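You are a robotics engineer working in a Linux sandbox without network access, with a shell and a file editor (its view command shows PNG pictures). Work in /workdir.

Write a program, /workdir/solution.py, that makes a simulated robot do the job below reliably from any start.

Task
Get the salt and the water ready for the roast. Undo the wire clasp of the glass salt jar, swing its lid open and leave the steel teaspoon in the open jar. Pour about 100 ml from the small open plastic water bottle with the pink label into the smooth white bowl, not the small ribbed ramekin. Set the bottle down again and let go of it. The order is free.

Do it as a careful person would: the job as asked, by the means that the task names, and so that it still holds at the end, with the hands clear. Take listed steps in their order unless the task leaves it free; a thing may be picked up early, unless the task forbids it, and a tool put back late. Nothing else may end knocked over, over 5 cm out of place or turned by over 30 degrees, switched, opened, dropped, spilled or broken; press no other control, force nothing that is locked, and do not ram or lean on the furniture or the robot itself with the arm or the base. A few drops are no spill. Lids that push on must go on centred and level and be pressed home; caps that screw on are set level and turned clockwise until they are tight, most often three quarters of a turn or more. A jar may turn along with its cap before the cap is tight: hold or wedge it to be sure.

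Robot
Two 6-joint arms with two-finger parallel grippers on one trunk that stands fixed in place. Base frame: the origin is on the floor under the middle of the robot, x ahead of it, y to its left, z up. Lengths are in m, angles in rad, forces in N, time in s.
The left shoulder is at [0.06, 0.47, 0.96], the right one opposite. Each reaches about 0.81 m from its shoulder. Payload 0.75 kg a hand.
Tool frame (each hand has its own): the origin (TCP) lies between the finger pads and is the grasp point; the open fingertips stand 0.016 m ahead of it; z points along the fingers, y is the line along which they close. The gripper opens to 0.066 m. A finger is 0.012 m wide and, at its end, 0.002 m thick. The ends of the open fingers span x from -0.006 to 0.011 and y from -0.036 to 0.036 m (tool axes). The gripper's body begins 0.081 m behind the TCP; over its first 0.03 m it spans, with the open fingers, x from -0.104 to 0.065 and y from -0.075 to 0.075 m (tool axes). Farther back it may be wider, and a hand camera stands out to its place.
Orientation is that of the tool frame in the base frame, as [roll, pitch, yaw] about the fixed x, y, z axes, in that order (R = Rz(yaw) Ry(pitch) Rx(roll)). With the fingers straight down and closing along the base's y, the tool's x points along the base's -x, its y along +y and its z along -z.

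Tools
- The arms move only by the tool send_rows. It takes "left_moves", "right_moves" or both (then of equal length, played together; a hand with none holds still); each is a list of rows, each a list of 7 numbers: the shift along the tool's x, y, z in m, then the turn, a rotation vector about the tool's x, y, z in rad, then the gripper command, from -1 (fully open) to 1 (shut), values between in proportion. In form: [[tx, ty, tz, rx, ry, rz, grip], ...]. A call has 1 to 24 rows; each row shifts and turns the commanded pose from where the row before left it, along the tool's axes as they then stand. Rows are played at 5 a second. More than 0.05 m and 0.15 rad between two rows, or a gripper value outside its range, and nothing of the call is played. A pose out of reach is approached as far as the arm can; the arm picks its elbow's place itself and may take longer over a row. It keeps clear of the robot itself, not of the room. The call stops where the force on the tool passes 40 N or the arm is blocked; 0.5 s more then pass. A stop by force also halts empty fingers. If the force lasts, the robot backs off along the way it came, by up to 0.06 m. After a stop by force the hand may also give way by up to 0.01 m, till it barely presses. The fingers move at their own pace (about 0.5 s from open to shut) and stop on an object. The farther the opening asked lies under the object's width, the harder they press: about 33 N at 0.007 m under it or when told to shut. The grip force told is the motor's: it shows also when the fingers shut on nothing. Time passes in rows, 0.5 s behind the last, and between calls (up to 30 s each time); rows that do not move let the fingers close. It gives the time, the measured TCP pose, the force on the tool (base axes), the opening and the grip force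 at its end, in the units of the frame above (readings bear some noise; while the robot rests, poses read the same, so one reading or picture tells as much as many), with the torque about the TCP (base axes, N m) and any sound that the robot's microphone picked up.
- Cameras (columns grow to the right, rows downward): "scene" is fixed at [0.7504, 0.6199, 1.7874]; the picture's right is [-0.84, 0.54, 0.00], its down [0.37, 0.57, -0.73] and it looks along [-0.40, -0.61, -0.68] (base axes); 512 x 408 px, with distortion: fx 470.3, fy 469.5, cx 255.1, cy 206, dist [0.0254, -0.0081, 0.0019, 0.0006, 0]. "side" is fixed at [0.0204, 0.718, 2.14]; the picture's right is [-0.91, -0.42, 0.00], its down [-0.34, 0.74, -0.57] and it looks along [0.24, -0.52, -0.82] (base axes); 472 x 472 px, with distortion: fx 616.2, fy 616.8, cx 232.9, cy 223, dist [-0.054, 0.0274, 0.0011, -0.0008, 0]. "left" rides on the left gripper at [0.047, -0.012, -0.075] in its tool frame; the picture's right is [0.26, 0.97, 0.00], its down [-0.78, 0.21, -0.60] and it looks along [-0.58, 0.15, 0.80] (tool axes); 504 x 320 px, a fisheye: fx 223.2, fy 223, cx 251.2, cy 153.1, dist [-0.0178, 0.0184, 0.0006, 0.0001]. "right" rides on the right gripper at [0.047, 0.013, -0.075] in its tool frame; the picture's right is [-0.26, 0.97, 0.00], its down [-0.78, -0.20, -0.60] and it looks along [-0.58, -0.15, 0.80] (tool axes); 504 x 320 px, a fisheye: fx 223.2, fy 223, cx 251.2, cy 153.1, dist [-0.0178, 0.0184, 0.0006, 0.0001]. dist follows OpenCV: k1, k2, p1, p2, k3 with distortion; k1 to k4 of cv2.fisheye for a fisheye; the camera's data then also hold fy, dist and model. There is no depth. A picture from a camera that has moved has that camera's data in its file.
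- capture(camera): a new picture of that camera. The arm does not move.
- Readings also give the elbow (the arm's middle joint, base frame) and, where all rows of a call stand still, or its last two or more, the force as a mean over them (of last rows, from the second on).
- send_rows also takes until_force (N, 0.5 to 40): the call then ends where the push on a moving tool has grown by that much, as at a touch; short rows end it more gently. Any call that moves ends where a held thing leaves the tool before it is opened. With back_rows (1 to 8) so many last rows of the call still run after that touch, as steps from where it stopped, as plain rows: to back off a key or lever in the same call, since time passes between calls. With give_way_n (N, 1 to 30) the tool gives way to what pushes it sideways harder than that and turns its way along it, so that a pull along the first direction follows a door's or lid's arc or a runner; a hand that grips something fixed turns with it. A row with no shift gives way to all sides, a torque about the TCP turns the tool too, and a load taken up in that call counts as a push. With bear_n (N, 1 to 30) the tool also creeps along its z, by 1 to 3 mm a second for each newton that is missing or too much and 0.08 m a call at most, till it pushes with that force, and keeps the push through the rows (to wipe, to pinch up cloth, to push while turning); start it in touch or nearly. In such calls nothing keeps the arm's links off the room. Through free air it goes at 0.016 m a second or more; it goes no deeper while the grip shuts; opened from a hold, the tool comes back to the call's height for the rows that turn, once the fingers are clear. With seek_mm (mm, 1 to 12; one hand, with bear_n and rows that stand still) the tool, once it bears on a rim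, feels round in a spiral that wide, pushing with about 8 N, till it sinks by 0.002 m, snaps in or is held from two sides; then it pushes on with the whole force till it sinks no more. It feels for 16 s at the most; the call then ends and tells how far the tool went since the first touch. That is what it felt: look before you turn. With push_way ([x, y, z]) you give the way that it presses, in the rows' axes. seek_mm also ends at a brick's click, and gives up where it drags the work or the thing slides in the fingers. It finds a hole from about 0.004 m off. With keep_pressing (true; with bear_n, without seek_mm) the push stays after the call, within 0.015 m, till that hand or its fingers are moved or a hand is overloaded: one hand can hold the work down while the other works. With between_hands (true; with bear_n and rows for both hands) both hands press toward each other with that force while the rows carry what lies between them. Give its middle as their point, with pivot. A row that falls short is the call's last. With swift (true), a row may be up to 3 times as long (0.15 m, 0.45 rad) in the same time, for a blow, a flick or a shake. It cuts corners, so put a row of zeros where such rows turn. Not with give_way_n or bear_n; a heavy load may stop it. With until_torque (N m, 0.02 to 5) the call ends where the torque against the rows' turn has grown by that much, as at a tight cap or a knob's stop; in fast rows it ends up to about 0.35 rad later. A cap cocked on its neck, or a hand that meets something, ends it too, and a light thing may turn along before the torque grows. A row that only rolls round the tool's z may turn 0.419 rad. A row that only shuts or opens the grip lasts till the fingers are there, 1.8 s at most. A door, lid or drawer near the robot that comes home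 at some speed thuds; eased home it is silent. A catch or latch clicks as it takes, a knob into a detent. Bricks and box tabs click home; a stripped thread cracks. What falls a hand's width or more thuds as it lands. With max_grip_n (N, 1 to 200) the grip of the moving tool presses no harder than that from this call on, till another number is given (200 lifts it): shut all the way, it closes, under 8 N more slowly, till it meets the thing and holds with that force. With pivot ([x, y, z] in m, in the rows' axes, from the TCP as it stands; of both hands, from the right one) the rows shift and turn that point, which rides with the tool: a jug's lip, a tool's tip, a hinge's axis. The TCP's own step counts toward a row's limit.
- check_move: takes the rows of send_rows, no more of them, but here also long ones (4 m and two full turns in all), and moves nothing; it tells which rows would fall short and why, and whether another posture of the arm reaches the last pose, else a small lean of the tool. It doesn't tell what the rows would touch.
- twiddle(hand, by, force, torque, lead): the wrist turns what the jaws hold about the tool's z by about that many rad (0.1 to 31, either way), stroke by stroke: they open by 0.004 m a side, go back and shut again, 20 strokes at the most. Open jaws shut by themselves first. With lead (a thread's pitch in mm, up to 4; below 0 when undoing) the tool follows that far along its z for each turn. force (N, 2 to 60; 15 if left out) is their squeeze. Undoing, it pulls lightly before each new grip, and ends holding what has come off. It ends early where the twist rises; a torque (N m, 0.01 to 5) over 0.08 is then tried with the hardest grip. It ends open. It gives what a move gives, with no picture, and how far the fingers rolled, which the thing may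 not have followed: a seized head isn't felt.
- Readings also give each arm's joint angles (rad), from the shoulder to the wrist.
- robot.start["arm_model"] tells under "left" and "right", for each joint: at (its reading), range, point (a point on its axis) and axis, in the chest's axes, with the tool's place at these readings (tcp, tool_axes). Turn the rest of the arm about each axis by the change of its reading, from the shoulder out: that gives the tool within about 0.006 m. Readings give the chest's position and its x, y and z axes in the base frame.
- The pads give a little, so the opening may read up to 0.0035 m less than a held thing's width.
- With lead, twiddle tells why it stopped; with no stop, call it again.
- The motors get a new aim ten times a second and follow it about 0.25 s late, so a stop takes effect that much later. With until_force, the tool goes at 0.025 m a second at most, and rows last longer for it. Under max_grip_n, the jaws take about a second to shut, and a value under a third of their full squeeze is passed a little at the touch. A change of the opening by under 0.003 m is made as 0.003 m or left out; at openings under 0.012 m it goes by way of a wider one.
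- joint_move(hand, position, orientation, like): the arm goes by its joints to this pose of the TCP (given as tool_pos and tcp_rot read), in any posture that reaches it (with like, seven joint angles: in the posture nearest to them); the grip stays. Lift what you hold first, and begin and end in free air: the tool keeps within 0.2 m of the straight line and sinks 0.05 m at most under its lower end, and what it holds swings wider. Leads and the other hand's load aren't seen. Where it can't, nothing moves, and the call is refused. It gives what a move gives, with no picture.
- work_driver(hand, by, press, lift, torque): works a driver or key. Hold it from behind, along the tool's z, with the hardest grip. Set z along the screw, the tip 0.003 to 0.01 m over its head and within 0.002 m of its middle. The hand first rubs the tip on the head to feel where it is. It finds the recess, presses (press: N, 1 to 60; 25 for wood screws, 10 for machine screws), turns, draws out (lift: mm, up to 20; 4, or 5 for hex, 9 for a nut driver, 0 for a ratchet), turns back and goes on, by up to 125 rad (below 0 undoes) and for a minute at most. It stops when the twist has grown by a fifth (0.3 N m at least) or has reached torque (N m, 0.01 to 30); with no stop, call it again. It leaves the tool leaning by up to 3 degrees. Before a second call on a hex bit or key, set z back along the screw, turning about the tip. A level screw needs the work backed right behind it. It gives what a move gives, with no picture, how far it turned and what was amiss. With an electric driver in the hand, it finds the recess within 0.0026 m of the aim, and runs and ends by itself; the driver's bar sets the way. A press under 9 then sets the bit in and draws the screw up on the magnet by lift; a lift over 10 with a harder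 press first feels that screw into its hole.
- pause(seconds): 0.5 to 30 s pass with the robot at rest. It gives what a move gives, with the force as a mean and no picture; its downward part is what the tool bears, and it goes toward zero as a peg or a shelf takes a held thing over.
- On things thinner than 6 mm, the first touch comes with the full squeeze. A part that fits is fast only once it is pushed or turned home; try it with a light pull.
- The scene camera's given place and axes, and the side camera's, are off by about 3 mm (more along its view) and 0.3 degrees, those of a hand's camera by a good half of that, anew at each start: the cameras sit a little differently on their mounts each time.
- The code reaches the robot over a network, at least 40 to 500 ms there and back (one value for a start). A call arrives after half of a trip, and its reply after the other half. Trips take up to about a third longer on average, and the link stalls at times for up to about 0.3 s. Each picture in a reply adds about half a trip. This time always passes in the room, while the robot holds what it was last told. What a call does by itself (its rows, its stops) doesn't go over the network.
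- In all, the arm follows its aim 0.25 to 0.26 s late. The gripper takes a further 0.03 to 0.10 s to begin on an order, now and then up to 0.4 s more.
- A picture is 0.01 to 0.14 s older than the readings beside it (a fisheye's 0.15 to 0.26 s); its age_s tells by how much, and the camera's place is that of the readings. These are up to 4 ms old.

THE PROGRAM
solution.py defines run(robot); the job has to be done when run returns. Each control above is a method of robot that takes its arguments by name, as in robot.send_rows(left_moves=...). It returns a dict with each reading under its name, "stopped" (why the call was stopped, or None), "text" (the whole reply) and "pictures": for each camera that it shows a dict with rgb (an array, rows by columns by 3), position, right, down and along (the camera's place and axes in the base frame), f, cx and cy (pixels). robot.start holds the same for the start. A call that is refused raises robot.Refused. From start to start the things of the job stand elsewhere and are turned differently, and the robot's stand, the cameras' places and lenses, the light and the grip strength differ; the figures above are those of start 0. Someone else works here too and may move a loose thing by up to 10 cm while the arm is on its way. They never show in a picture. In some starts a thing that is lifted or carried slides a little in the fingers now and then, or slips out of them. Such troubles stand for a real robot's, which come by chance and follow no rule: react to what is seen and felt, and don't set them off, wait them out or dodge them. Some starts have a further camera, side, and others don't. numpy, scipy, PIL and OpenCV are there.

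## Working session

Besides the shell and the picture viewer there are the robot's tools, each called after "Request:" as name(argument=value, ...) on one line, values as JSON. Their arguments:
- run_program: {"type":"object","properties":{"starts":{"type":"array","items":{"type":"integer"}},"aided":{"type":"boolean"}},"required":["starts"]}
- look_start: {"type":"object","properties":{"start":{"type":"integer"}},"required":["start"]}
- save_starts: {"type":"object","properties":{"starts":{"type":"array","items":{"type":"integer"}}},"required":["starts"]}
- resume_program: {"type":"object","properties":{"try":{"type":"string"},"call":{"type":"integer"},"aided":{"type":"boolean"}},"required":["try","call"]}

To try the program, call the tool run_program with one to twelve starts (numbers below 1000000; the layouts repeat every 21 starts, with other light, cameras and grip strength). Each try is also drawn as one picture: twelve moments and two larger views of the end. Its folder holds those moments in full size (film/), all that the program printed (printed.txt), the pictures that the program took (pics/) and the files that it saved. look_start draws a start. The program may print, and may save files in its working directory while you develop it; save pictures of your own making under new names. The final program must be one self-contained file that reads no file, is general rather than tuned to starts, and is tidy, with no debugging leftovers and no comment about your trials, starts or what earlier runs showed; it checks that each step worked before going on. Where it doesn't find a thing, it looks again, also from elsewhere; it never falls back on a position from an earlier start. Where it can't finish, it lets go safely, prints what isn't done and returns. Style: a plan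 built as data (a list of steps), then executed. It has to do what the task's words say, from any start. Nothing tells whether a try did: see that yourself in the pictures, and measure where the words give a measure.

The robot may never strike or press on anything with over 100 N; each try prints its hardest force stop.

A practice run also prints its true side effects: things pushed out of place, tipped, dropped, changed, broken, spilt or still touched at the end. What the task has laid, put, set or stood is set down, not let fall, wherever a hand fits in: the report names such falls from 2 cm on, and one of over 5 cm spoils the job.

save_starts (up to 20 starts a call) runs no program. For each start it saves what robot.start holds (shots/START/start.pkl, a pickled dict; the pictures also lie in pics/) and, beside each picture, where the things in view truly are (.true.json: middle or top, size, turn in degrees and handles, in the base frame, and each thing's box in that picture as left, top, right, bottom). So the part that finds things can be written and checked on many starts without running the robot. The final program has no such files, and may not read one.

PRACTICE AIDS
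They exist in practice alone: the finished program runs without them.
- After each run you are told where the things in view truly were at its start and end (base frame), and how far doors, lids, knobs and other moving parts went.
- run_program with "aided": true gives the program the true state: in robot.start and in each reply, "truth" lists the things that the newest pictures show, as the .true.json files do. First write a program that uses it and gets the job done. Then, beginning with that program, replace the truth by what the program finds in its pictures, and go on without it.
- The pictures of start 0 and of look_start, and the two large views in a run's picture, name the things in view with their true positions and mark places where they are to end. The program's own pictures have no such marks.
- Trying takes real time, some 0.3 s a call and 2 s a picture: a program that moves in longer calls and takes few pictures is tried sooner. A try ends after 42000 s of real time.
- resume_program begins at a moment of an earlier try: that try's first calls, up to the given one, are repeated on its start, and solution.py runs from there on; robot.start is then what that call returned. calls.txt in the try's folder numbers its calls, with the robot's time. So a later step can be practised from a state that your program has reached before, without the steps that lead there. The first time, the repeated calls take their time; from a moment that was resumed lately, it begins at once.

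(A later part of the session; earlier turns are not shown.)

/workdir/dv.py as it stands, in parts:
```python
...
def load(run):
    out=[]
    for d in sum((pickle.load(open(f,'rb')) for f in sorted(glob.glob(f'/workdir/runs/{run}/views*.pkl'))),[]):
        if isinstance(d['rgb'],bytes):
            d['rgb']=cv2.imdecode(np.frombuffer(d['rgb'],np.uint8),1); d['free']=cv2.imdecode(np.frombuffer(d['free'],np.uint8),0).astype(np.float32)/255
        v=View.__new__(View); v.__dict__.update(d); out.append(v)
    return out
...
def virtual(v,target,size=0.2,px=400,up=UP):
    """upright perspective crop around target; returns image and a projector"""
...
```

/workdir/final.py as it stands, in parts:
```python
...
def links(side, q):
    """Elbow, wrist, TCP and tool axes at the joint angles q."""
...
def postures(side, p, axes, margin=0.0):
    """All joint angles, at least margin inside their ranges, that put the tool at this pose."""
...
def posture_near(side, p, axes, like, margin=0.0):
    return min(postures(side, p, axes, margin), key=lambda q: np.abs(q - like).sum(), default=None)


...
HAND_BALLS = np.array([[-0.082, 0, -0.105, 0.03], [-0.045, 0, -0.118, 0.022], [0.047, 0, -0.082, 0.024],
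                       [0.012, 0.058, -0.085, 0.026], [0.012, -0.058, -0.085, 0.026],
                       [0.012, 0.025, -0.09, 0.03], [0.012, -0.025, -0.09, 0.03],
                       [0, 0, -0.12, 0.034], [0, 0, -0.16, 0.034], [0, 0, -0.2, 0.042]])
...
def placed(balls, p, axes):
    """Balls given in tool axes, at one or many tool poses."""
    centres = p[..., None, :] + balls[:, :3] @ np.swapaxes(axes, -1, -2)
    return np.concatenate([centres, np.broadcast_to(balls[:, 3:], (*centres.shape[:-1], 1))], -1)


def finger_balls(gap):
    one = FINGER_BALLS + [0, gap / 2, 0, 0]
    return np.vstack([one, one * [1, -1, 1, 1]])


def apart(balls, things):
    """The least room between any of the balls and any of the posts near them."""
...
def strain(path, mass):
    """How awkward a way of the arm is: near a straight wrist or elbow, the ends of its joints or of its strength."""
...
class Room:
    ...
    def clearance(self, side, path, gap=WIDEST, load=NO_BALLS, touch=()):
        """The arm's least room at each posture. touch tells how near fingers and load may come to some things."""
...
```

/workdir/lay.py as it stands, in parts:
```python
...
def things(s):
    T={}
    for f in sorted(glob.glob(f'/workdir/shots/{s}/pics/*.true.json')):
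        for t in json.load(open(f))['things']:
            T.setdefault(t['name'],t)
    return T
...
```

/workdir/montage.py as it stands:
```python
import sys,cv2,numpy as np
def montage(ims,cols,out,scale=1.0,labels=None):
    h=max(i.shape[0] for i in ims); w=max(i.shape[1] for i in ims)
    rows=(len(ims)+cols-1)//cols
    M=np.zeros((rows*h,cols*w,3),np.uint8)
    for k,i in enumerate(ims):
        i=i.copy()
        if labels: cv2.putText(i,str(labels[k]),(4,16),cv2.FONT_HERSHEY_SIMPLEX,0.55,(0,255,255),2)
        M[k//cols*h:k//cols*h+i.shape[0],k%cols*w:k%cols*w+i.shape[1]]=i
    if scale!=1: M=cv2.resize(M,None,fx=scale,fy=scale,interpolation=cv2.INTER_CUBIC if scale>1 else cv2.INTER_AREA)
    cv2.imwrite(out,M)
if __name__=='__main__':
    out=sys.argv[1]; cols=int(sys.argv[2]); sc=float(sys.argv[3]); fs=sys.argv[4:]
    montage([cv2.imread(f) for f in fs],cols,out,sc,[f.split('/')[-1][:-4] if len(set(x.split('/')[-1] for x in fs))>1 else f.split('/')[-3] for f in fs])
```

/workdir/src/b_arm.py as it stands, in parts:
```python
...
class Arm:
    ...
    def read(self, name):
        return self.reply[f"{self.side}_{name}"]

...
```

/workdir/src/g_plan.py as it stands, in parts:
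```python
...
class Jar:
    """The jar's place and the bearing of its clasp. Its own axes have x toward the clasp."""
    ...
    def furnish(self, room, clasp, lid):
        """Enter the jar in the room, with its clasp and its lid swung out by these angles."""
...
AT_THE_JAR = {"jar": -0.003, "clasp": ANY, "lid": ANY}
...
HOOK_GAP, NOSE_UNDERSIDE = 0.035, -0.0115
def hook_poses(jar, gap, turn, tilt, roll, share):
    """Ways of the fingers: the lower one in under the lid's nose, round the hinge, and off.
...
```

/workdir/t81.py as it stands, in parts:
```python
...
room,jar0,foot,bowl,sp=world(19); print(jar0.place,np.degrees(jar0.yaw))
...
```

```bash
cd /workdir; cat src/k_spoon.py; cat t81.py; cat t23.py t25.py t59.py | head -120; cat x3.py
```

```text
# ---------------------------------------------------------------- the spoon

SPOON_GAPS, RELAY_COST, LEANING = (0.0009, 0.013), 1.0, 0.27


def spoon_spots(job):
    """Poses in which the spoon can be laid on the bare counter, each with a cost for lying near other things."""
    others = np.vstack([v for k, v in job.room.things.items() if k != "counter"])
    spots = []
    for spot, yaw in itertools.product(GRID[::15, ::15][job.bare[::15, ::15] > 0.02], degrees(*range(0, 360, 45))):
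        pose = np.r_[spot, TABLE, yaw]
        line = along_spoon(pose)
        if cell_values(job.bare, line).min() > 0.02:
            room = apart(np.column_stack([line + 0.04 * UP, [0.02] * len(line)]), others)
            spots += [(12 * max(0.06 - room, 0), pose)] * bool(room > 0.012)
    return spots


def plan_spoon(job):
    """The arm that stands the spoon in the jar and, where that helps, an arm that first lays it at a better spot."""
    room, spoon = job.room, job.places["spoon"]
    standing = {side: then_standing(room, side, job.jar) for side in job.arms}
    direct = cheapest([(0.2 * (side != job.arm.side), (side, None, None)) for side in job.arms],
                      lambda how: plan_pinch(room, how[0], spoon, standing[how[0]])[:2])
    if direct.cost < RELAY_COST + 0.5:
        return direct
    taking = {side: [(cost + judge_pinch(room, side, spoon, how)[0], how) for cost, how in PINCHES] for side in job.arms}
    taking = {side: sorted(option for option in options if option[0] < np.inf)[:12] for side, options in taking.items()}
    bringing = {side: [(cost + standing[side](how), how) for cost, how in PINCHES if how[1] == 0 and how[3] == PINCH_USUAL]
                for side in job.arms}

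    def least(options):
        return min(options, default=[np.inf])[0]

    def judge(how):
        second, first, spot = how
        cost, path, _ = plan_pinch(room, second, spot, lambda _: 0, bringing[second])
        if path:
            cost += plan_pinch(room, first, spot, lambda _: 0, taking[first]).cost
        return cost - least(taking[first]) - least(bringing[second]), path

    def remoteness(spot, side):
        return 1.5 * max(np.linalg.norm(spot[:3] - SHOULDER[side]) - 0.5, 0)

    relays = [(RELAY_COST + least(taking[first]) + least(bringing[second]) + 0.2 * (first != second) + cost
               + remoteness(spot, first) + remoteness(spot, second), (second, first, spot))
              for cost, spot in spoon_spots(job) for first, second in itertools.product(job.arms, job.arms)]
    relay = cheapest(sorted((r for r in relays if r[0] < direct.cost), key=lambda r: r[0])[:700], judge)
    return min(direct, relay, key=lambda plan: plan.cost)


def check_spoon(job):
    if not SPOON_GAPS[0] < job.arm.read("finger_gap") < SPOON_GAPS[1]:
        raise Trouble("the spoon is not in the fingers")


def take_spoon(job, sequel):
    job.locate("spoon")
    arm, spoon = job.arm, job.places["spoon"]
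    plan = need(plan_pinch(job.room, arm.side, spoon, sequel), "take the spoon")
    note("pinch", plan.cost, np.degrees(plan.how[:3]), plan.how[3])
    job.go(plan.path[0])
    arm.settle(*pinch_poses(spoon, *plan.how)[0])
    spoon, score = fit_spoon([arm.look()], spoon, 0.006)
    note("spoon at hand", spoon, score, spoon - job.places["spoon"])
    if score < 0.25:
        raise Trouble("the spoon is no longer where it was seen")
    job.put("spoon", spoon)
    _, (p, axes), raised = pinch_poses(spoon, *plan.how)
    arm.set_grip(opening(SPOON_GAP))
    arm.move(p + 0.013 * UP, axes, step=0.01, within=0.0008)
    arm.touch_down()
    note("down", arm.pose()[0] - p, arm.read("contact_force"))
    arm.grip, rise = opening(NARROW_GAP), SPOON_GAP / 2 * abs(axes[2, 1])  # canted fingers leave the counter as they close
    arm.follow([(arm.target()[0] - 1.5 * rise * UP, axes)], step=0.002, rest=3, max_grip_n=200)
    note("narrow", arm.pose()[0] - p, arm.read("contact_force"), arm.read("finger_gap") * 1000)
    arm.set_grip(SHUT, 6)
    note("gap", arm.read("finger_gap") * 1000)
    check_spoon(job)
    job.load, job.held, job.pinch = "spoon", spoon_in_hand(plan.how[0], *plan.how[2:]), plan.how
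    arm.move(*raised, step=0.01, within=0.005)
    check_spoon(job)


def lay_spoon(job, spot):
    arm = job.arm
    _, path = judge_pinch(job.room, arm.side, spot, job.pinch)
    if path is None:
        raise Trouble("there is no free way to lay the spoon down")
    over, (p, axes), _ = pinch_poses(spot, *job.pinch)
    job.go(path[-1])
    job.put("spoon", spot)
    check_spoon(job)
    arm.move(p + 0.008 * UP, axes, step=0.01)
    arm.follow([(p, axes)], step=0.003, rest=2)
    arm.set_grip(opening(SPOON_GAP), 4)
    job.load = None
    arm.move(*over, step=0.01, within=0.005)


def lower_spoon(job):
    """Stand the held spoon in the jar, once the jar is seen to be where it was."""
    arm = job.arm
    views = job.views_of(job.jar.point(MOUTH), 0.22, [(75, 0)])
    check_spoon(job)
    note("jar before spoon", views and fit_open_jar(views, job.places["jar"], 0.008), job.places["jar"])
    if views and fit_open_jar(views, job.places["jar"], 0.008)[1] < 0.2:
        raise Trouble("the jar is no longer where it was seen")
    plan = need(plan_stand(job.room, arm.side, job.jar, job.held), "stand the spoon in the jar")
    note("stand", plan.cost, plan.how)
    (over, deep, down), away = stand_poses(job.held, job.jar, *plan.how)
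    job.go(plan.path[0])
    arm.settle(*over)
    check_spoon(job)
    arm.move(*deep, step=0.01, within=0.003)
    arm.follow([down], step=0.005, rest=2)
    note("in", arm.pose()[0] - down[0], arm.read("contact_force"))
    arm.set_grip(opening(LET_GO_GAP), 5)
    job.load = None
    arm.move(*away, step=0.01, within=0.005)


def spoon_in_jar(job):
    """Take the views of the open jar once more. Returns whether the spoon's handle is new in them."""
    arm, place, views = job.arm, job.places["jar"], []
    job.open_hand()
    for before in job.jar_views:
        job.go(before.joints + arm.offset)
        arm.settle(*before.tool, tries=1)
        views.append(arm.look())
    note("leaning", leaning_spoon(job.jar_views, views, place), fit_open_jar(views, place, 0.008), place)
    return fit_open_jar(views, place, 0.008)[1] > 0.2 and leaning_spoon(job.jar_views, views, place) > LEANING


def spoon_beside_jar(job):
    kind, views = KINDS["spoon"], job.survey()
    job.park()
    job.put("spoon", np.r_[job.places["jar"][:2], TABLE, 0])
    job.search("spoon", views + job.fixed_views(), 0.2)
    views = job.views_of(job.places["spoon"][:3], kind.distance, kind.directions)
    return bool(views) and fit_spoon(views, job.places["spoon"])[1] > 0.25


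def stand_spoon(job):
    if job.load == "spoon":
        lay_spoon(job, job.places["spoon"])
    side, helper, spot = need(plan_spoon(job), "take the spoon to the jar").how
    note("spoon plan", side, helper, spot)
    if helper:
        job.use(helper)
        take_spoon(job, then_laying(job.room, helper, spot))
        lay_spoon(job, spot)
    job.use(side)
    if job.studied != side:
        study_jar(job)
    take_spoon(job, then_standing(job.room, side, job.jar))
    lower_spoon(job)
    job.room.things["spoon"] = posts(job.places["jar"], 0.06, job.places["jar"][2] + 0.025)
    if not spoon_in_jar(job):
        if spoon_beside_jar(job):
            del job.room.things["spoon"]
            raise Trouble("the spoon lies beside the jar")
        print("The spoon was let go in the jar and is not on the counter, but it does not show clearly.")
from t23 import *
import collections
room,jar0,foot,bowl,sp=world(19); print(jar0.place,np.degrees(jar0.yaw))
def why(side,poses,**hand):
    best=(0,'reach0')
    for q in postures(side,*poses[0]):
        path=[q]
        for k,pose in enumerate(poses[1:]):
            q=posture_near(side,*pose,path[-1])
            if q is None or np.abs(q-path[-1]).max()>1.2: best=max(best,(1,'reach%d'%(k+1))); break
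            path.append(q)
        else:
            Q=np.array(path)
            if strain(path,0)==np.inf: best=max(best,(2,'strain e%.2f w%.2f'%(Q[:,2].min(),np.abs(Q[:,4]).min()))); continue
            c=room.clearance(side,path,**hand); best=max(best,(3+c.min(),'clear %.3f at %d e%.2f'%(c.min(),c.argmin(),Q[:,2].min())))
    return best
if __name__=='__main__':
  for dy in(0,-12):
    jar=Jar(jar0.place,jar0.yaw+np.radians(dy)); jar.furnish(room,.45,0)
    for turn in(-90,-100,-110,-120,-130):
        out=[]
        for tilt in(45,55,65,75):
            r=[]
            for roll in(-90,90):
                for share in(1,.75,.5,.25,0):
                    enter,lift,leave=hook_poses(jar,HOOK_GAP,*np.radians([turn,tilt,roll]),share)
                    r.append(why('right',[enter[0],enter[-1],*lift[1:],leave[-1]],gap=HOOK_GAP,touch=AT_THE_JAR))
            out.append('%-26s'%max(r)[1])
        print(dy,turn,'|'.join(out))
from dv import *
from lay import things
import time
#tray_posts([v for v in load(RUNS[k]) if v.tag in('survey','parked')]) for k in (0,1)]
#(t),t[:,0].min(),t[:,0].max(),t[:,1].max()) for t in TR])
def world(s):
    T=things(s); room=Room(); V,d=shot(s); room.things['tray']=tray_posts([V[k] for k in('scene','side') if k in V])
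    jar=Jar(at_height(T['salt jar']['centre'],1.036),np.radians(T['salt jar']['yaw']-90)); foot=at_height(T['water bottle']['centre'],.89); bowl=at_height(T['white bowl']['centre'],BOWL_TOP)
    sp=np.r_[T['teaspoon']['centre'][:2],.89,np.radians(T['teaspoon']['yaw'])]
    jar.furnish(room,0,0); room.things['bottle']=bottle_posts(foot); room.things['bowl']=posts(bowl,BOWL_RADIUS,BOWL_TOP)
    return room,jar,foot,bowl,sp
def f(p,n=4): return '  -  '+' '*(5*n) if p.path is None else '%4.1f '%p.cost+''.join('%5.0f'%np.degrees(x) for x in np.atleast_1d(p.how)[:n])
if __name__=='__main__':
  for s in range(21):
    room,jar,foot,bowl,sp=world(s); t=time.time(); out='%2d'%s
    def best(fn,n=4,k=0):
        P={side:fn(side) for side in('left','right')}; b=min(P,key=lambda s:P[s].cost); o='left' if b=='right' else 'right'
        return ' | %s '%b[0]+f(P[b]._replace(how=P[b].how and P[b].how[k:]),n)+' (%.1f)'%P[o].cost
    out+=best(lambda side:plan_spread(room,side,jar),3)
    out+=best(lambda side:plan_sweep(room,side,jar,.75),4,1)
    jar.furnish(room,CLASP_DOWN,0)
    out+=best(lambda side:plan_hook(room,side,jar))
    jar.furnish(room,CLASP_DOWN,LID_OPEN)
    out+=best(lambda side:plan_pinch(room,side,sp,jar),3)
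    print(out,'%.1fs'%(time.time()-t),flush=True)
from t23 import *
def M(q,m):
    return 9.81*np.dot([.825,.91,.41+m],[(p-SHOULDER['left'])@heading(q[0]) for p in links('left',q)[:3]])
def fake(s):
    room,jar,foot,bowl,sp=world(s); job=Job.__new__(Job); job.room=room; job.arms={'left':0,'right':0}; job.places=dict(bottle=foot,bowl=bowl,spoon=sp,jar=jar.place); job.jar_yaw=jar.yaw
    job.bare=bare_room([v for k,v in shot(s)[0].items() if k in('scene','side')],np.vstack([posts(foot,.045,0),posts(along_spoon(sp),.028,0)])[:,:3]); return job
def info(p,m): return '%.1f M%.1f e%.2f'%(p.cost,max(M(q,m) for q in p.path),min(q[2] for q in p.path))
if __name__=='__main__':
  for s in map(int,sys.argv[1:]):
    job=fake(s); t=time.time(); p=plan_water(job); out='%2d %.1f '%(s,p.cost)
    if p.path:
        side,tilt,spot=p.how; out+='%s %.0f %s | '%(side,np.degrees(tilt),'' if spot is None else spot[:2])
        out+=' | '.join(info(plan_bottle(job.room,a,np.array(x),held_at(b)),.2) for a,b,*x in p.path)+' | pour '+info(plan_pour(job.room,side,job.places['bowl'],held_at(tilt)),.2)
    print(out,'%.1fs'%(time.time()-t),flush=True)
from t25 import *
for s in map(int,sys.argv[1:]):
    job=fake(s); job.clasp,job.lid=CLASP_DOWN,LID_OPEN; job.put('jar',job.places['jar']); job.arm=type('A',(),dict(side='left')); t=time.time(); p=plan_spoon(job)
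    room,sp=job.room,job.places['spoon']
    def d(q): return '-' if q.path is None else '%.1f %s %.3f e%.2f'%(q.cost,np.degrees(q.how[:3]).round(),q.how[3],q.path[1][2])
    out='%2d %.2f %s %s | '%(s,p.cost,p.how[:2] if p.how else None,p.how[2] if p.how else None)
    if p.how:
        side,helper,spot=p.how
        q=plan_pinch(room,side,sp if spot is None else spot,then_standing(room,side,job.jar)); out+=d(q)
        st=plan_stand(room,side,job.jar,spoon_in_hand(q.how[0],*q.how[2:])); out+=' stand %.1f short %s'%(st.cost,st.how and st.how[3])
        if helper: out+=' | first '+d(plan_pinch(room,helper,sp,then_laying(room,helper,spot)))
    out+=' | bare '+' ; '.join(d(plan_pinch(room,a,sp,lambda h:0)) for a in('left','right'))
    print(out,'%.0fs'%(time.time()-t),flush=True)
PLAN=[s for s in PLAN if s.do is not pour_water]
```

```bash
cd /workdir; cat src/e_find.py; grep -n "spoon" src/f_fit.py | head -40
```

```text
# ---------------------------------------------------------------- finding things on the counter

CELL = 0.002
GRID = np.stack(np.meshgrid(np.arange(0.2, 0.86, CELL), np.arange(-0.5, 0.52, CELL), indexing="ij"), -1)
SPOON_ROWS = 240  # of the grid: the spoon is sought in front of the row of dishes
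BOWL_RADIUS, BOWL_TOP = 0.078, TABLE + 0.069
LID_RING, LID_RING_Z = (0.037, 0.045), TABLE + 0.146
RIM, MOUTH = (0.043, 0.046), np.array([0.0, 0.0, -0.0185])  # of the open jar, from the middle of the shut lid's ring


def colourfulness(view):
    """High on red and green, low on grey, wood and the pink label."""
    r, g, b = np.moveaxis(view.rgb.astype(np.float32), -1, 0)
    return np.clip(np.maximum(r - 1.7 * np.maximum(g, 1.5 * b), np.minimum(g - 0.85 * r, g - 1.6 * b)) / 15, 0, 1)


def from_above(view, image, z):
    """The image laid on the level z, and where it shows anything."""
    u = view.project(np.dstack([GRID, np.full(GRID.shape[:2], z)])).astype(np.float32)
    seen = cv2.remap(view.free, u, None, cv2.INTER_NEAREST)
    return cv2.remap(image, u, None, cv2.INTER_LINEAR), cv2.erode(seen, np.ones((5, 5))).astype(np.float32)


def ring_kernel(radius, width=0.0015):
    span = np.arange(-int(radius / CELL) - 4, int(radius / CELL) + 5) * CELL
    x, y = np.meshgrid(span, span, indexing="ij")
    r = np.hypot(x, y) + 1e-9
    weight = np.exp(-0.5 * ((r - radius) / width) ** 2)
    return weight / weight.sum(), x / r, y / r


def rim_votes(flat, seen, radius):
    """For each cell, the share of a circle round it that is brighter inside than outside."""
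    slope = np.stack(np.gradient(blur(flat, 0.7)))
    slope *= seen / (np.hypot(*slope) + 0.04)
    weight, x, y = ring_kernel(radius)
    return -cv2.filter2D(slope[0], -1, weight * x) - cv2.filter2D(slope[1], -1, weight * y)


def jar_votes(view):
    flat, seen = from_above(view, view.shade, LID_RING_Z)
    outer, inner = rim_votes(flat, seen, LID_RING[1]), -rim_votes(flat, seen, LID_RING[0])
    return np.minimum(outer, inner) + (outer + inner) / 4, seen


def open_jar_votes(view):
    flat, seen = from_above(view, view.shade, LID_RING_Z + MOUTH[2])
    outer, inner = -rim_votes(flat, seen, RIM[1] + 0.001), rim_votes(flat, seen, RIM[0] - 0.001)
    return np.maximum(cv2.dilate(np.minimum(outer, inner) + (outer + inner) / 4, disc(5)), jar_votes(view)[0]), seen


def bowl_votes(view):
    flat, seen = from_above(view, view.shade, BOWL_TOP)
    red, blue = (from_above(view, view.rgb[..., i].astype(np.float32), BOWL_TOP)[0] for i in (0, 2))
    white = seen * (flat > np.median(view.shade[view.free > 0]) + 0.1) * (blue > 0.7 * red)
    inside = cv2.filter2D(white.astype(np.float32), -1, ring_kernel(BOWL_RADIUS - 0.012, 0.004)[0])
    return rim_votes(flat, seen, BOWL_RADIUS) * inside**2 * 2, seen


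def bottle_votes(view):
    pink, seen = from_above(view, view.pink, TABLE + 0.093)
    busy = from_above(view, colourfulness(view), TABLE + 0.093)[0]
    around = cv2.filter2D(busy + pink, -1, ring_kernel(0.07, 0.012)[0])
    return blur(pink * seen, 0.014 / CELL) - 2 * around, seen


def best_cell(values, near=None, within=0.15):
    if near is not None:
        values = np.where(np.linalg.norm(GRID - near[:2], axis=-1) < within, values, -1.0)
    cell = np.unravel_index(values.argmax(), values.shape)
    return GRID[cell], values[cell]


def pooled(views, votes):
    """The votes of all views. Each camera's map may lie a little off the others'."""
    total = weights = 0
    for name in {v.name for v in views}:
        maps = np.array([votes(v) for v in views if v.name == name])
        count = maps[:, 1].sum(0)
        mean = (maps[:, 0] * maps[:, 1]).sum(0) / np.maximum(count, 1)
        loose = cv2.dilate(mean, disc(11))
        total, weights = total + (0.8 * loose + 0.2 * mean) * np.sqrt(count), weights + np.sqrt(count)
    return total / np.maximum(weights, 0.6 * weights.max())


def spoon_kernels(yaw):
    """Weights of parts of the spoon against what lies beside them."""
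    span = np.arange(-46, 47) * CELL
    x, y = np.meshgrid(span, span, indexing="ij")
    along, across = x * np.cos(yaw) + y * np.sin(yaw), y * np.cos(yaw) - x * np.sin(yaw)
    oval = np.hypot((along - 0.048) / 0.022, across / 0.0145)
    handle = (np.abs(along + 0.022) < 0.045) & (np.abs(across) < 0.005)
    parts = [(handle, (np.abs(np.abs(along) - 0.084) < 0.006) & (np.abs(across) < 0.005))]
    for aside in (across, -across):
        parts.append(((oval < 1.05) & (aside > 0.007), (np.abs(oval - 1.7) < 0.2) & (aside > 0.012)))
        parts.append((handle, (np.abs(along + 0.022) < 0.045) & (np.abs(aside - 0.014) < 0.004)))
    return [inside / inside.sum() - outside / outside.sum() for inside, outside in parts]


def find_spoon(views, near=None, within=0.15):
    """The spoon's pose, and how clearly it shows."""
    def edges(view):
        slope = np.hypot(*np.gradient(blur(view.shade, 0.6)))
        return from_above(view, slope / (slope + 0.06), TABLE + 0.008)

    maps, weights = [], []
    for name in {v.name for v in views}:
        flat, seen = np.moveaxis(np.array([edges(v) for v in views if v.name == name]), 1, 0)[..., :SPOON_ROWS, :]
        maps.append((flat * seen).sum(0) / np.maximum(seen.sum(0), 1))
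        weights.append(np.sqrt(len(seen)))
    best = []
    for yaw in np.arange(48) * np.pi / 24:
        kernels = spoon_kernels(yaw)
        votes = [np.maximum(np.min([cv2.filter2D(m, -1, k) for k in kernels], 0), 0) for m in maps]
        total = np.zeros(GRID.shape[:2])
        total[:SPOON_ROWS] = np.average([0.8 * cv2.dilate(v, disc(13)) + 0.2 * v for v in votes], 0, weights)
        place, value = best_cell(total, near, within)
        best.append((np.r_[place, TABLE, yaw], value))
    return max(best, key=lambda b: b[1])


def tray_posts(views):
    """The roasting tray, known by its vegetables, as posts."""
    def votes(view):
        flat, seen = from_above(view, colourfulness(view), TABLE + 0.07)
        return blur(flat, 0.02 / CELL), seen
    labels, count = ndimage.label(pooled(views, votes) > 0.16)
    if not count:
        return NO_POSTS
    cells = np.argwhere(labels == np.bincount(labels[labels > 0]).argmax())
    filled = cv2.fillConvexPoly(np.zeros(labels.shape, np.uint8), cv2.convexHull(np.int32(cells[:, ::-1])), 1)
    return posts(GRID[::15, ::15][filled[::15, ::15] > 0], 0.045, TABLE + 0.095)


def waist_error(views, fixed, places):
    """How far an arm's views must be turned about its shoulder to agree with the fixed cameras."""
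    shoulder, turns, weights = SHOULDER[views[0].name][:2], [], []
    for votes, place in places:
        (ours, a), (theirs, b) = (best_cell(pooled(some, votes), place, 0.05) for some in (views, fixed))
        turns.append(bearing(theirs - shoulder) - bearing(ours - shoulder))
        weights.append(max(a * b, 0.001) ** 2)
    return np.average(turns, weights=weights)


def bare_room(views, vacated):
    """For each cell, how far the counter is bare round it. So is it at the vacated spots (x, y, radius)."""
    def usual(image_of):
        flat, seen = np.moveaxis(np.array([from_above(v, image_of(v), TABLE) for v in views]), 1, 0)
        ranked = np.sort(np.where(seen > 0, flat, 9.0), 0)
        return np.take_along_axis(ranked, np.int32(0.4 * seen.sum(0))[None], 0)[0]

    edges = usual(lambda v: np.hypot(*np.gradient(blur(v.shade, 1.0))))
    shade = usual(lambda v: v.shade)
    bare = (blur(edges, 2.0) < 0.035) & (shade < np.median(shade[100:250, 200:400]) + 0.55)
    for *spot, radius in vacated:
        bare |= np.linalg.norm(GRID - spot, axis=-1) < radius
    return ndimage.distance_transform_edt(np.pad(bare & (GRID[..., 0] > 0.35), 1))[1:-1, 1:-1] * CELL


def cell_values(values, spots):
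    """The values of the cells at these spots."""
    return ndimage.map_coordinates(values, np.moveaxis((spots[..., :2] - GRID[0, 0]) / CELL, -1, 0), order=0)


162:# The spoon: its pose is the spot on the counter under its middle, and the way that its bowl points.
169:def spoon_score(views, poses, apart):
181:def fit_spoon(views, start, reach=0.024):
182:    rough, _ = climb(lambda g: spoon_score(views, g, 0.0025), start, [reach, reach, 0, 0.15], (13, 13, 1, 7), 1)
183:    rough, _ = climb(lambda g: spoon_score(views, g, 0.0015), rough, [0.005, 0.005, 0.006, 0.05], 5, 2)
184:    return climb(lambda g: spoon_score(views, g, 0.0008), rough, [0.002, 0.002, 0.002, 0.02], 5, 3)
187:def leaning_spoon(earlier, later, place):
188:    """How clearly a spoon has come to lean in the jar at this place, between the earlier views and like later ones."""
```

```bash
cd /workdir; cat dv.py | head -60; cat nt.sh; ls runs | tail -14; ./nt.sh 036_start250 "arms|clasp|TROUBLE|locate" | cut -c1-220 | head -20
```

```text
import sys,glob,re
src=''.join(open(f).read() for f in sorted(glob.glob('/workdir/src/[a-y]_*.py')))
exec(compile(src,'src','exec'))
import pickle
from montage import montage
np.set_printoptions(precision=4,suppress=True,linewidth=170)
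def load(run):
    out=[]
    for d in sum((pickle.load(open(f,'rb')) for f in sorted(glob.glob(f'/workdir/runs/{run}/views*.pkl'))),[]):
        if isinstance(d['rgb'],bytes):
            d['rgb']=cv2.imdecode(np.frombuffer(d['rgb'],np.uint8),1); d['free']=cv2.imdecode(np.frombuffer(d['free'],np.uint8),0).astype(np.float32)/255
        v=View.__new__(View); v.__dict__.update(d); out.append(v)
    return out
def tr(v,name):
    for t in v.truth or []:
        if t['name']==name: return t
def virtual(v,target,size=0.2,px=400,up=UP):
    """upright perspective crop around target; returns image and a projector"""
    z=unit(target-v.p); x=unit(np.cross(z,up)); y=np.cross(z,x); d=np.linalg.norm(target-v.p)
    g=(np.arange(px)-px/2+.5)*size/px
    P=target+g[None,:,None]*x+g[:,None,None]*y
    u=v.project(P).astype(np.float32)
    im=cv2.remap(np.ascontiguousarray(v.rgb[...,::-1]),u[...,0],u[...,1],cv2.INTER_CUBIC)
    def pr(X):
        w=np.asarray(X)-v.p; return np.stack([w@x,w@y],-1)/(w@z)[...,None]*d*px/size+px/2-.5
    return im,pr
def poly(im,u,col=(0,255,0),closed=True): cv2.polylines(im,[np.int32(u*16)],closed,col,1,cv2.LINE_AA,4)
def dots(im,u,col=(0,0,255),r=2):
    for p in np.reshape(u,(-1,2)): cv2.circle(im,tuple(np.int32(p*16)),r*16,col,-1,cv2.LINE_AA,4)
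import json
def pic(run,i):
    f=glob.glob(f'/workdir/runs/{run}/pics/%03d_*.png'%i)[0]; d=json.load(open(f[:-3]+'json')); d['rgb']=cv2.imread(f)[...,::-1]
    return View(d,f[:-4].split('_')[-1])
def shot(s):
    d=pickle.load(open(f'/workdir/shots/{s}/start.pkl','rb')); return {k:View(p,k) for k,p in d['pictures'].items()},d
RUNS=['015_start19']+['016_start%d'%s for s in range(106,116)]
def truths(V):
    T={}
    for v in V:
        for t in v.truth or []: T[t['name']]=t
    return T
def pic_arm(run,i,offset,mount=np.zeros(6),like=None):
    v=pic(run,i); m=1 if v.name=='right' else -1
    C=np.array([[-0.2588*m,0.9659,0],[-0.777,-0.208*m,-0.594],[-0.574,-0.154*m,0.804]]).T; u,_,vt=np.linalg.svd(C); C=u@vt
    if 'ref' not in pic_arm.__dict__:
        d=shot(0)[1]; pic_arm.ref={}
        for s in('left','right'):
            w=View(d['pictures'][s],s); A=Rotation.from_euler('xyz',d[s+'_tcp_rot']).as_matrix(); pic_arm.ref[s]=((w.p-d[s+'_tool_pos'])@A,A.T@w.axes)
    e,C=pic_arm.ref[v.name]; A=v.axes@C.T; p=v.p-A@e
    v.joints=posture_near(v.name,p,A,np.zeros(6) if like is None else like); v.p,v.axes=true_camera(v,offset,mount); v.tool=forward(v.name,v.joints+offset)
    return v
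CLASP_DOWN=np.radians(125)
#!/bin/bash
# nt.sh RUN 'regex' [width]
for d in runs/$1_start*; do echo "== $d"; grep -E "$2" $d/notes.txt | sed 's/: the force on the tool passed its limit a/ FORCE/' | cut -c1-${3:-170}; done
035_start185
035_start187
035_start208
035_start229
036_start179
036_start191
036_start192
036_start193
036_start200
036_start206
036_start229
036_start250
036_start271
036_start292
== runs/036_start250_start*grep: runs/036_start250_start*/notes.txt: No such file or directory
```

```bash
cd /workdir; cat > t83.py <<'E'
from t81 import *
def detail(side,path,gap):
    out=[]
    elbow, wrist, p, axes = map(np.array, zip(*(links(side, q) for q in path)))
    forearm = np.insert(np.linspace(elbow, wrist, 7, axis=1)[:, :-1], 3, 0.036, -1)
    parts={'fore%d'%i:forearm[:,i:i+1] for i in range(6)}
    hb=placed(HAND_BALLS,p,axes); parts.update({'hand%d'%i:hb[:,i:i+1] for i in range(10)}); parts['fing']=placed(finger_balls(gap),p,axes)
    for a,b in parts.items():
        for k,v in room.things.items():
            if a=='fing' and k in AT_THE_JAR: continue
            c=apart(b,v); out.append((round(c.min(),4),a,k,int(c.argmin())))
    return sorted(out)[:3]
for dy in (3,0,-3):
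  jar=Jar(jar0.place,jar0.yaw+np.radians(dy)); jar.furnish(room,.45,0)
  for side in('right','left'):
   for turn in range(-125,126,5):
    for tilt in(50,55,60,65,70,75):
      for roll in(-90,90):
        for share in(1,.75,.5,.25,0):
            enter,lift,leave=hook_poses(jar,HOOK_GAP,*np.radians([turn,tilt,roll]),share)
            poses=[enter[0],enter[-1],*lift[1:],leave[-1]]
            for q in postures(side,*poses[0]):
                path=[q]
                for pose in poses[1:]:
                    q=posture_near(side,*pose,path[-1])
                    if q is None or np.abs(q-path[-1]).max()>1.2: break
                    path.append(q)
                else:
                    s=strain(path,0)
                    if s<np.inf:
                        c=room.clearance(side,path,gap=HOOK_GAP,touch=AT_THE_JAR).min()
                        if c>0.002 and (dy==0 or c>.008): print(dy,side,turn,tilt,roll,share,'%.1f %.4f e%.2f'%(s,c,np.array(path)[:,2].min()),detail(side,path,HOOK_GAP)[:2])
E
python3 t83.py | cut -c1-200 | head -70
```

```text
[ 0.606 -0.093  1.036] -4.0
0 right -110 65 90 0.75 1.6 0.0071 e0.51 [(np.float64(0.0071), 'hand2', 'lid', 1), (np.float64(0.0075), 'hand4', 'tray', 1)]
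0 right -110 65 90 0.5 1.6 0.0071 e0.51 [(np.float64(0.0071), 'hand2', 'lid', 1), (np.float64(0.0075), 'hand4', 'tray', 1)]
0 right -110 65 90 0.25 2.0 0.0071 e0.47 [(np.float64(0.0071), 'hand2', 'lid', 1), (np.float64(0.0075), 'hand4', 'tray', 1)]
-3 right -110 60 90 0.75 2.6 0.0099 e0.42 [(np.float64(0.0099), 'hand6', 'jar', 1), (np.float64(0.0103), 'hand6', 'lid', 1)]
-3 right -110 60 90 0.5 2.8 0.0099 e0.42 [(np.float64(0.0099), 'hand6', 'jar', 1), (np.float64(0.0103), 'hand6', 'lid', 1)]
```

```bash
cd /workdir; for s in 229 250 271 292; do echo == $s; grep -E "arms|clasp |TROUBLE|locate" runs/036_start$s/notes.txt | cut -c1-150 | tail -7; done; cat src/dev.py | head -80
```

```text
== 229
340 v73 t452 arms {left:(inf None) right:(inf None)}
340 v73 t452 TROUBLE there is no free way to reach the lid
361 v78 t479 locate jar [0.6037 -0.0926 1.039] 0.379
377 v81 t500 clasp [355.8 24.95] 0.608
377 v81 t500 arms {left:(inf None) right:(inf None)}
377 v81 t500 arms {left:(inf None) right:(inf None)}
377 v81 t500 TROUBLE there is no free way to reach the lid
== 250
222 v55 t250 arms {left:(inf None) right:(inf None)}
222 v55 t250 TROUBLE there is no free way to reach the lid
243 v60 t274 locate jar [0.6014 -0.0907 1.036] 0.473
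259 v63 t293 clasp [357.1 24.95] 0.486
259 v63 t293 arms {left:(inf None) right:(inf None)}
259 v63 t293 arms {left:(inf None) right:(inf None)}
259 v63 t293 TROUBLE there is no free way to reach the lid
== 271
235 v55 t346 arms {left:(inf None) right:(inf None)}
235 v55 t346 TROUBLE there is no free way to reach the lid
256 v60 t377 locate jar [0.6053 -0.0924 1.038] 0.468
282 v63 t422 clasp [356.8 23.09] 0.550
282 v63 t422 arms {left:(inf None) right:(inf None)}
282 v63 t422 arms {left:(inf None) right:(inf None)}
282 v63 t422 TROUBLE there is no free way to reach the lid
== 292
863 v163 t959 arms {left:(inf None) right:(inf None)}
863 v163 t959 TROUBLE there is no free way to reach the lid
880 v168 t975 locate jar [0.6035 -0.1055 1.037] 0.452
897 v171 t991 clasp [5.083 26.07] 0.524
897 v171 t991 arms {left:(inf None) right:(inf None)}
897 v171 t991 arms {left:(inf None) right:(inf None)}
897 v171 t991 TROUBLE there is no free way to reach the lid


# ================= DEV HOOKS (never in the final file)
import pickle, time, traceback
np.set_printoptions(precision=4, suppress=True, linewidth=200)
LOG=[]; FORCES=[]; TR={}; NOTES=[]; CALLS=[0]; SIM=[0]
NAMES={'salt jar':'jar','water bottle':'bottle','white bowl':'bowl','teaspoon':'spoon','wire clasp':'clasp','salt jar lid':'lid'}
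def fmt(x):
    if isinstance(x,(float,np.floating)): return '%.3f'%x
    if isinstance(x,np.ndarray): return '['+' '.join('%.4g'%round(float(v),4) for v in x.ravel())+']'
    if isinstance(x,dict): return '{'+' '.join(f'{k}:{fmt(v)}' for k,v in x.items())+'}'
    if isinstance(x,(tuple,list)): return '('+' '.join(fmt(v) for v in x)+')'
    return str(x)
def note(*a): NOTES.append('%d v%d t%.0f '%(CALLS[0],len(LOG),SIM[0])+' '.join(fmt(x) for x in a))
class Spy:
    def __init__(s,robot): s.r=robot; s.start=robot.start; s.Refused=robot.Refused; s.see(robot.start)
    def see(s,rep):
        SIM[0]=rep.get('time',SIM[0])
        for t in rep.get('truth') or []:
            n=NAMES.get(t['name'])
            if n:
                now=np.array([*t['centre'],t.get('yaw') or 0,t.get('tilt') or 0]) if n not in('clasp','lid') else np.array([float(t['now'])])
                if n not in TR or (np.abs(now-TR[n])>([.002,.002,.002,3,2] if len(now)>1 else 2)).any():
                    if not(n=='bottle' and now[2]>.98): note('   truth',n,now)
                    TR[n]=now
    def __getattr__(s,k):
        f=getattr(s.r,k)
        def call(**kw):
            try: rep=f(**kw)
            except s.Refused as e: note('   REFUSED',k,str(e)[:150]); raise
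            CALLS[0]+=1; s.see(rep)
            if 'left_joint angles' in rep:
                for side in('left','right'):
                    if kw.get('hand')==side or side+'_moves' in kw: FORCES.append((side,np.delete(np.array(rep[side+'_joint angles']),2)*JOINT_SIGN[side],np.r_[rep[side+'_contact_force'],rep[side+'_moment']],bool(rep['stopped']),rep[side+'_grasp_force'],CALLS[0]))
            if rep.get('stopped'): note('   STOP',rep['stopped'][:70],FORCES[-1][1:3])
            for l in rep['text'].split('\n'):
                if 'heard' in l: note('   ',l)
            return rep
        return call
_vi=View.__init__
def _init(self,*a,**k):
    _vi(self,*a,**k); self.tag=' '.join(x.name for x in traceback.extract_stack()[-7:-1]); self.truth=dict(TR); self.call=CALLS[0]; LOG.append(self)
View.__init__=_init
_run=run
def run(robot):
    t0=time.process_time()
    try: _run(Spy(robot))
    except Exception: NOTES.append(traceback.format_exc()); print(traceback.format_exc()[-600:])
    note('cpu',time.process_time()-t0)
    open('notes.txt','w').write('\n'.join(NOTES)+'\n')
    pickle.dump(FORCES,open('forces.pkl','wb'))
    def small(k,x):
        if k=='rgb': return cv2.imencode('.png',np.ascontiguousarray(x).astype(np.uint8))[1].tobytes()
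        if k=='free': return cv2.imencode('.png',(x*255).astype(np.uint8))[1].tobytes()
        return tuple(x) if isinstance(x,tuple) else x
    D=[{k:small(k,x) for k,x in v.__dict__.items() if k not in('shade','colours','pink','wires')} for v in LOG]
    for i in range(0,len(D),80): pickle.dump(D[i:i+80],open('views%d.pkl'%(i//80),'wb'))

LAG=[]
_ord=Arm._order
def _order(self,q):
    self.last_order=_ord(self,q); return self.last_order
Arm._order=_order
_stp=Arm._stopped
def _stopped(self):
    if hasattr(self,'last_order'): LAG.append((self.side,CALLS[0],self.last_order.copy(),self.goal.copy(),self.way.copy(),self.readings(),bool(self.reply['stopped']),' '.join(x.name for x in traceback.extract_stack()[-8:-1])))
    return _stp(self)
Arm._stopped=_stopped
_run2=run
def run(robot):
    _run2(robot); pickle.dump(LAG,open('lag.pkl','wb'))
```

```bash
cd /workdir; cat > t84.py <<'E'
exec(open('t83.py').read().split('for dy in')[0])
def opts(jar,turns,tilts,side='right',rolls=(90,-90),lo=-.01):
    R=[]
    for turn,tilt,roll,share in itertools.product(turns,tilts,rolls,(1,.75,.5,.25)):
        enter,lift,leave=hook_poses(jar,HOOK_GAP,*np.radians([turn,tilt,roll]),share)
        poses=[enter[0],enter[-1],*lift[1:],leave[-1]]
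        for q in postures(side,*poses[0]):
            path=[q]
            for pose in poses[1:]:
                q=posture_near(side,*pose,path[-1])
                if q is None or np.abs(q-path[-1]).max()>1.2: break
                path.append(q)
            else:
                s=strain(path,0)
                if s<np.inf:
                    c=room.clearance(side,path,gap=HOOK_GAP,touch=AT_THE_JAR).min()
                    if c>lo: R.append((round(c,4),turn,tilt,roll,share,round(s,1),round(np.array(path)[:,2].min(),2),path))
    return sorted(R,key=lambda r:-r[0])
if __name__=='__main__':
  for pl,yaw in (([0.6037,-0.0926,1.039],-4.2),([0.6014,-0.0907,1.036],-2.9),([0.6053,-0.0924,1.038],-3.2),([0.6035,-0.1055,1.037],5.1)):
    jar=Jar(np.array(pl),np.radians(yaw)); jar.furnish(room,.45,0); print(pl,yaw)
    seen=set()
    for r in opts(jar,range(-130,-89,4),range(54,86,4),rolls=(90,-90,75,105,-75,-105)):
        if r[1:4] in seen: continue
        seen.add(r[1:4]); print('  ',*r[:-1],[(float(a),b,c,d) for a,b,c,d in detail('right',r[-1],HOOK_GAP)[:2]])
        if len(seen)>9: break
E
time python3 t84.py | cut -c1-200 | head -70
```

```text
[ 0.606 -0.093  1.036] -4.0
[0.6037, -0.0926, 1.039] -4.2
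   0.0092 -98 74 -105 1 1.9 0.5 [(0.0092, 'hand3', 'tray', 0), (0.0126, 'hand0', 'tray', 9)]
   0.0062 -110 66 90 0.75 1.1 0.58 [(0.0062, 'hand2', 'lid', 1), (0.0081, 'hand2', 'jar', 1)]
   0.0054 -106 70 105 1 1.6 0.51 [(0.0054, 'hand4', 'tray', 1), (0.0129, 'hand6', 'jar', 1)]
   0.0026 -106 70 90 1 1.2 0.56 [(0.0026, 'hand4', 'tray', 1), (0.0046, 'hand2', 'lid', 1)]
   0.0024 -110 70 90 1 0.5 0.7 [(0.0024, 'hand4', 'tray', 1), (0.0029, 'hand2', 'lid', 1)]
   0.0017 -102 70 75 0.75 2.5 0.42 [(0.0017, 'hand2', 'lid', 1), (0.0028, 'hand2', 'jar', 1)]
   0.0007 -110 62 75 0.75 2.0 0.47 [(0.0007, 'hand2', 'lid', 1), (0.0023, 'hand2', 'jar', 1)]
   0.0002 -98 78 -105 1 1.1 0.59 [(0.0002, 'hand3', 'tray', 0), (0.0148, 'hand0', 'tray', 9)]
   -0.0001 -106 66 75 0.75 1.9 0.47 [(-0.0001, 'hand2', 'lid', 1), (0.0013, 'hand2', 'jar', 1)]
   -0.0001 -102 74 75 1 1.4 0.56 [(-0.0001, 'hand4', 'tray', 1), (0.0017, 'hand2', 'lid', 1)]
[0.6014, -0.0907, 1.036] -2.9
   0.0062 -110 66 90 0.75 1.2 0.56 [(0.0062, 'hand2', 'lid', 1), (0.0062, 'hand4', 'tray', 1)]
   0.0062 -98 74 -105 1 2.4 0.45 [(0.0062, 'hand3', 'tray', 0), (0.0096, 'hand0', 'tray', 9)]
   0.003 -106 70 105 1 2.0 0.47 [(0.003, 'hand4', 'tray', 1), (0.0129, 'hand6', 'jar', 1)]
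   0.0007 -110 62 75 0.75 2.3 0.44 [(0.0007, 'hand2', 'lid', 1), (0.0023, 'hand2', 'jar', 1)]
   0.0003 -106 70 90 1 1.4 0.53 [(0.0003, 'hand4', 'tray', 1), (0.0046, 'hand2', 'lid', 1)]
   0.0002 -110 70 90 1 0.6 0.68 [(0.0002, 'hand4', 'tray', 1), (0.0029, 'hand2', 'lid', 1)]
   -0.0001 -106 66 75 0.75 2.3 0.44 [(-0.0001, 'hand2', 'lid', 1), (0.0013, 'hand2', 'jar', 1)]
   -0.0011 -102 74 75 1 1.7 0.53 [(-0.0011, 'hand4', 'tray', 1), (0.0017, 'hand2', 'lid', 1)]
   -0.0015 -106 70 75 0.75 1.0 0.59 [(-0.0015, 'hand2', 'lid', 1), (-0.0005, 'hand2', 'jar', 1)]
   -0.0022 -110 66 75 0.75 0.9 0.61 [(-0.0022, 'hand2', 'lid', 1), (-0.0008, 'hand2', 'jar', 1)]
[0.6053, -0.0924, 1.038] -3.2
   0.0062 -110 66 90 0.75 1.6 0.5 [(0.0062, 'hand2', 'lid', 1), (0.0081, 'hand2', 'jar', 1)]
   0.0025 -106 70 90 1 2.0 0.47 [(0.0025, 'hand4', 'tray', 1), (0.0046, 'hand2', 'lid', 1)]
   0.0022 -110 70 90 1 0.7 0.64 [(0.0022, 'hand4', 'tray', 1), (0.0029, 'hand2', 'lid', 1)]
   0.0014 -102 74 75 1 2.2 0.47 [(0.0014, 'hand4', 'tray', 1), (0.0017, 'hand2', 'lid', 1)]
   -0.0008 -98 78 -105 1 1.7 0.51 [(-0.0008, 'hand3', 'tray', 0), (0.0138, 'hand0', 'tray', 9)]
   -0.0009 -106 74 105 1 1.3 0.55 [(-0.0009, 'hand4', 'tray', 1), (0.0103, 'hand2', 'lid', 1)]
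   -0.0015 -106 70 75 0.75 1.3 0.54 [(-0.0015, 'hand2', 'lid', 1), (-0.0005, 'hand2', 'jar', 1)]
   -0.002 -106 74 75 1 0.9 0.65 [(-0.002, 'hand2', 'lid', 1), (-0.0014, 'hand2', 'jar', 1)]
   -0.0022 -110 66 75 0.75 1.2 0.56 [(-0.0022, 'hand2', 'lid', 1), (-0.0008, 'hand2', 'jar', 1)]
   -0.0031 -106 74 90 1 0.9 0.6 [(-0.0031, 'hand4', 'tray', 1), (0.0025, 'hand2', 'lid', 1)]
[0.6035, -0.1055, 1.037] 5.1
   -0.0053 -110 74 75 1 1.7 0.5 [(-0.0053, 'hand2', 'lid', 1), (-0.0051, 'hand2', 'jar', 1)]
   -0.0058 -110 78 75 1 0.9 0.6 [(-0.0058, 'hand4', 'tray', 0), (-0.0056, 'hand2', 'jar', 1)]
   -0.0091 -110 78 90 1 1.4 0.53 [(-0.0091, 'hand4', 'tray', 1), (-0.002, 'hand2', 'lid', 1)]
real	0m12.557s
user	0m12.545s
sys	0m0.096s
```

```bash
cd /workdir; ls runs/036_start250 runs/036_start250/film | head -40; ls shots/19/pics
```

```text
runs/036_start250:
calls.txt
film
film.png
forces.pkl
lag.pkl
notes.txt
pics
printed.txt
solution.py
views0.pkl

runs/036_start250/film:
00_0s.png
01_21s.png
02_38s.png
03_66s.png
04_89s.png
05_110s.png
06_129s.png
07_153s.png
08_188s.png
09_223s.png
10_255s.png
11_304s.png
000_left.json
000_left.png
000_left.true.json
000_right.json
000_right.png
000_right.true.json
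000_scene.json
000_scene.png
000_scene.true.json
000_side.json
000_side.png
000_side.true.json
```

```bash
cd /workdir; cat > t85.py <<'E'
from dv import *
V=load('036_start250'); print(len(V))
T=np.array([0.604,-0.092,1.0])
ims=[]
for v in V[-8:]:
    im,pr=virtual(v,T,0.5 if v.name in('scene','side') else 0.35,400); ims.append(im); print(v.name,v.p)
cv2.imwrite('m.png',np.vstack([np.hstack(ims[:4]),np.hstack(ims[4:])]))
from lay import things
for k,t in things(19).items(): print(k,t.get('centre'),t.get('size'),t.get('yaw'))
E
python3 t85.py | cut -c1-150 | head -50
```

```text
63
scene [ 1.223  -0.2059  1.5971]
right [ 0.5367 -0.0747  1.1904]
right [ 0.5594 -0.1159  1.208 ]
right [ 0.5643 -0.164   1.1807]
right [ 0.5397 -0.1459  1.1871]
right [ 0.6336 -0.2053  1.1406]
right [ 0.6056 -0.1136  1.1725]
right [ 0.6526 -0.2009  1.1409]
wire clasp [0.663, -0.097, 1.029] None None
salt jar lid [0.606, -0.093, 1.03] None None
teaspoon [0.406, -0.009, 0.897] [0.14, 0.029, 0.014] 94.0
salt jar [0.606, -0.093, 0.954] [0.098, 0.098, 0.128] 86.0
water bottle [0.507, 0.272, 0.971] [0.058, 0.058, 0.163] -89.0
white bowl [0.629, 0.056, 0.925] [0.156, 0.152, 0.069] 175.0
white onion slice [0.333, -0.453, 0.959] [0.051, 0.023, 0.014] -90.0
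rosemary sprig [0.368, -0.473, 0.968] [0.081, 0.031, 0.016] 165.0
potato chunk [0.313, -0.461, 0.953] [0.041, 0.041, 0.033] 150.0
red pepper strip [0.34, -0.48, 0.944] [0.048, 0.031, 0.014] -9.0
tomato wedge [0.344, -0.537, 0.95] [0.047, 0.035, 0.031] -65.0
green pepper strip [0.287, -0.386, 0.951] [0.054, 0.032, 0.02] -23.0
```

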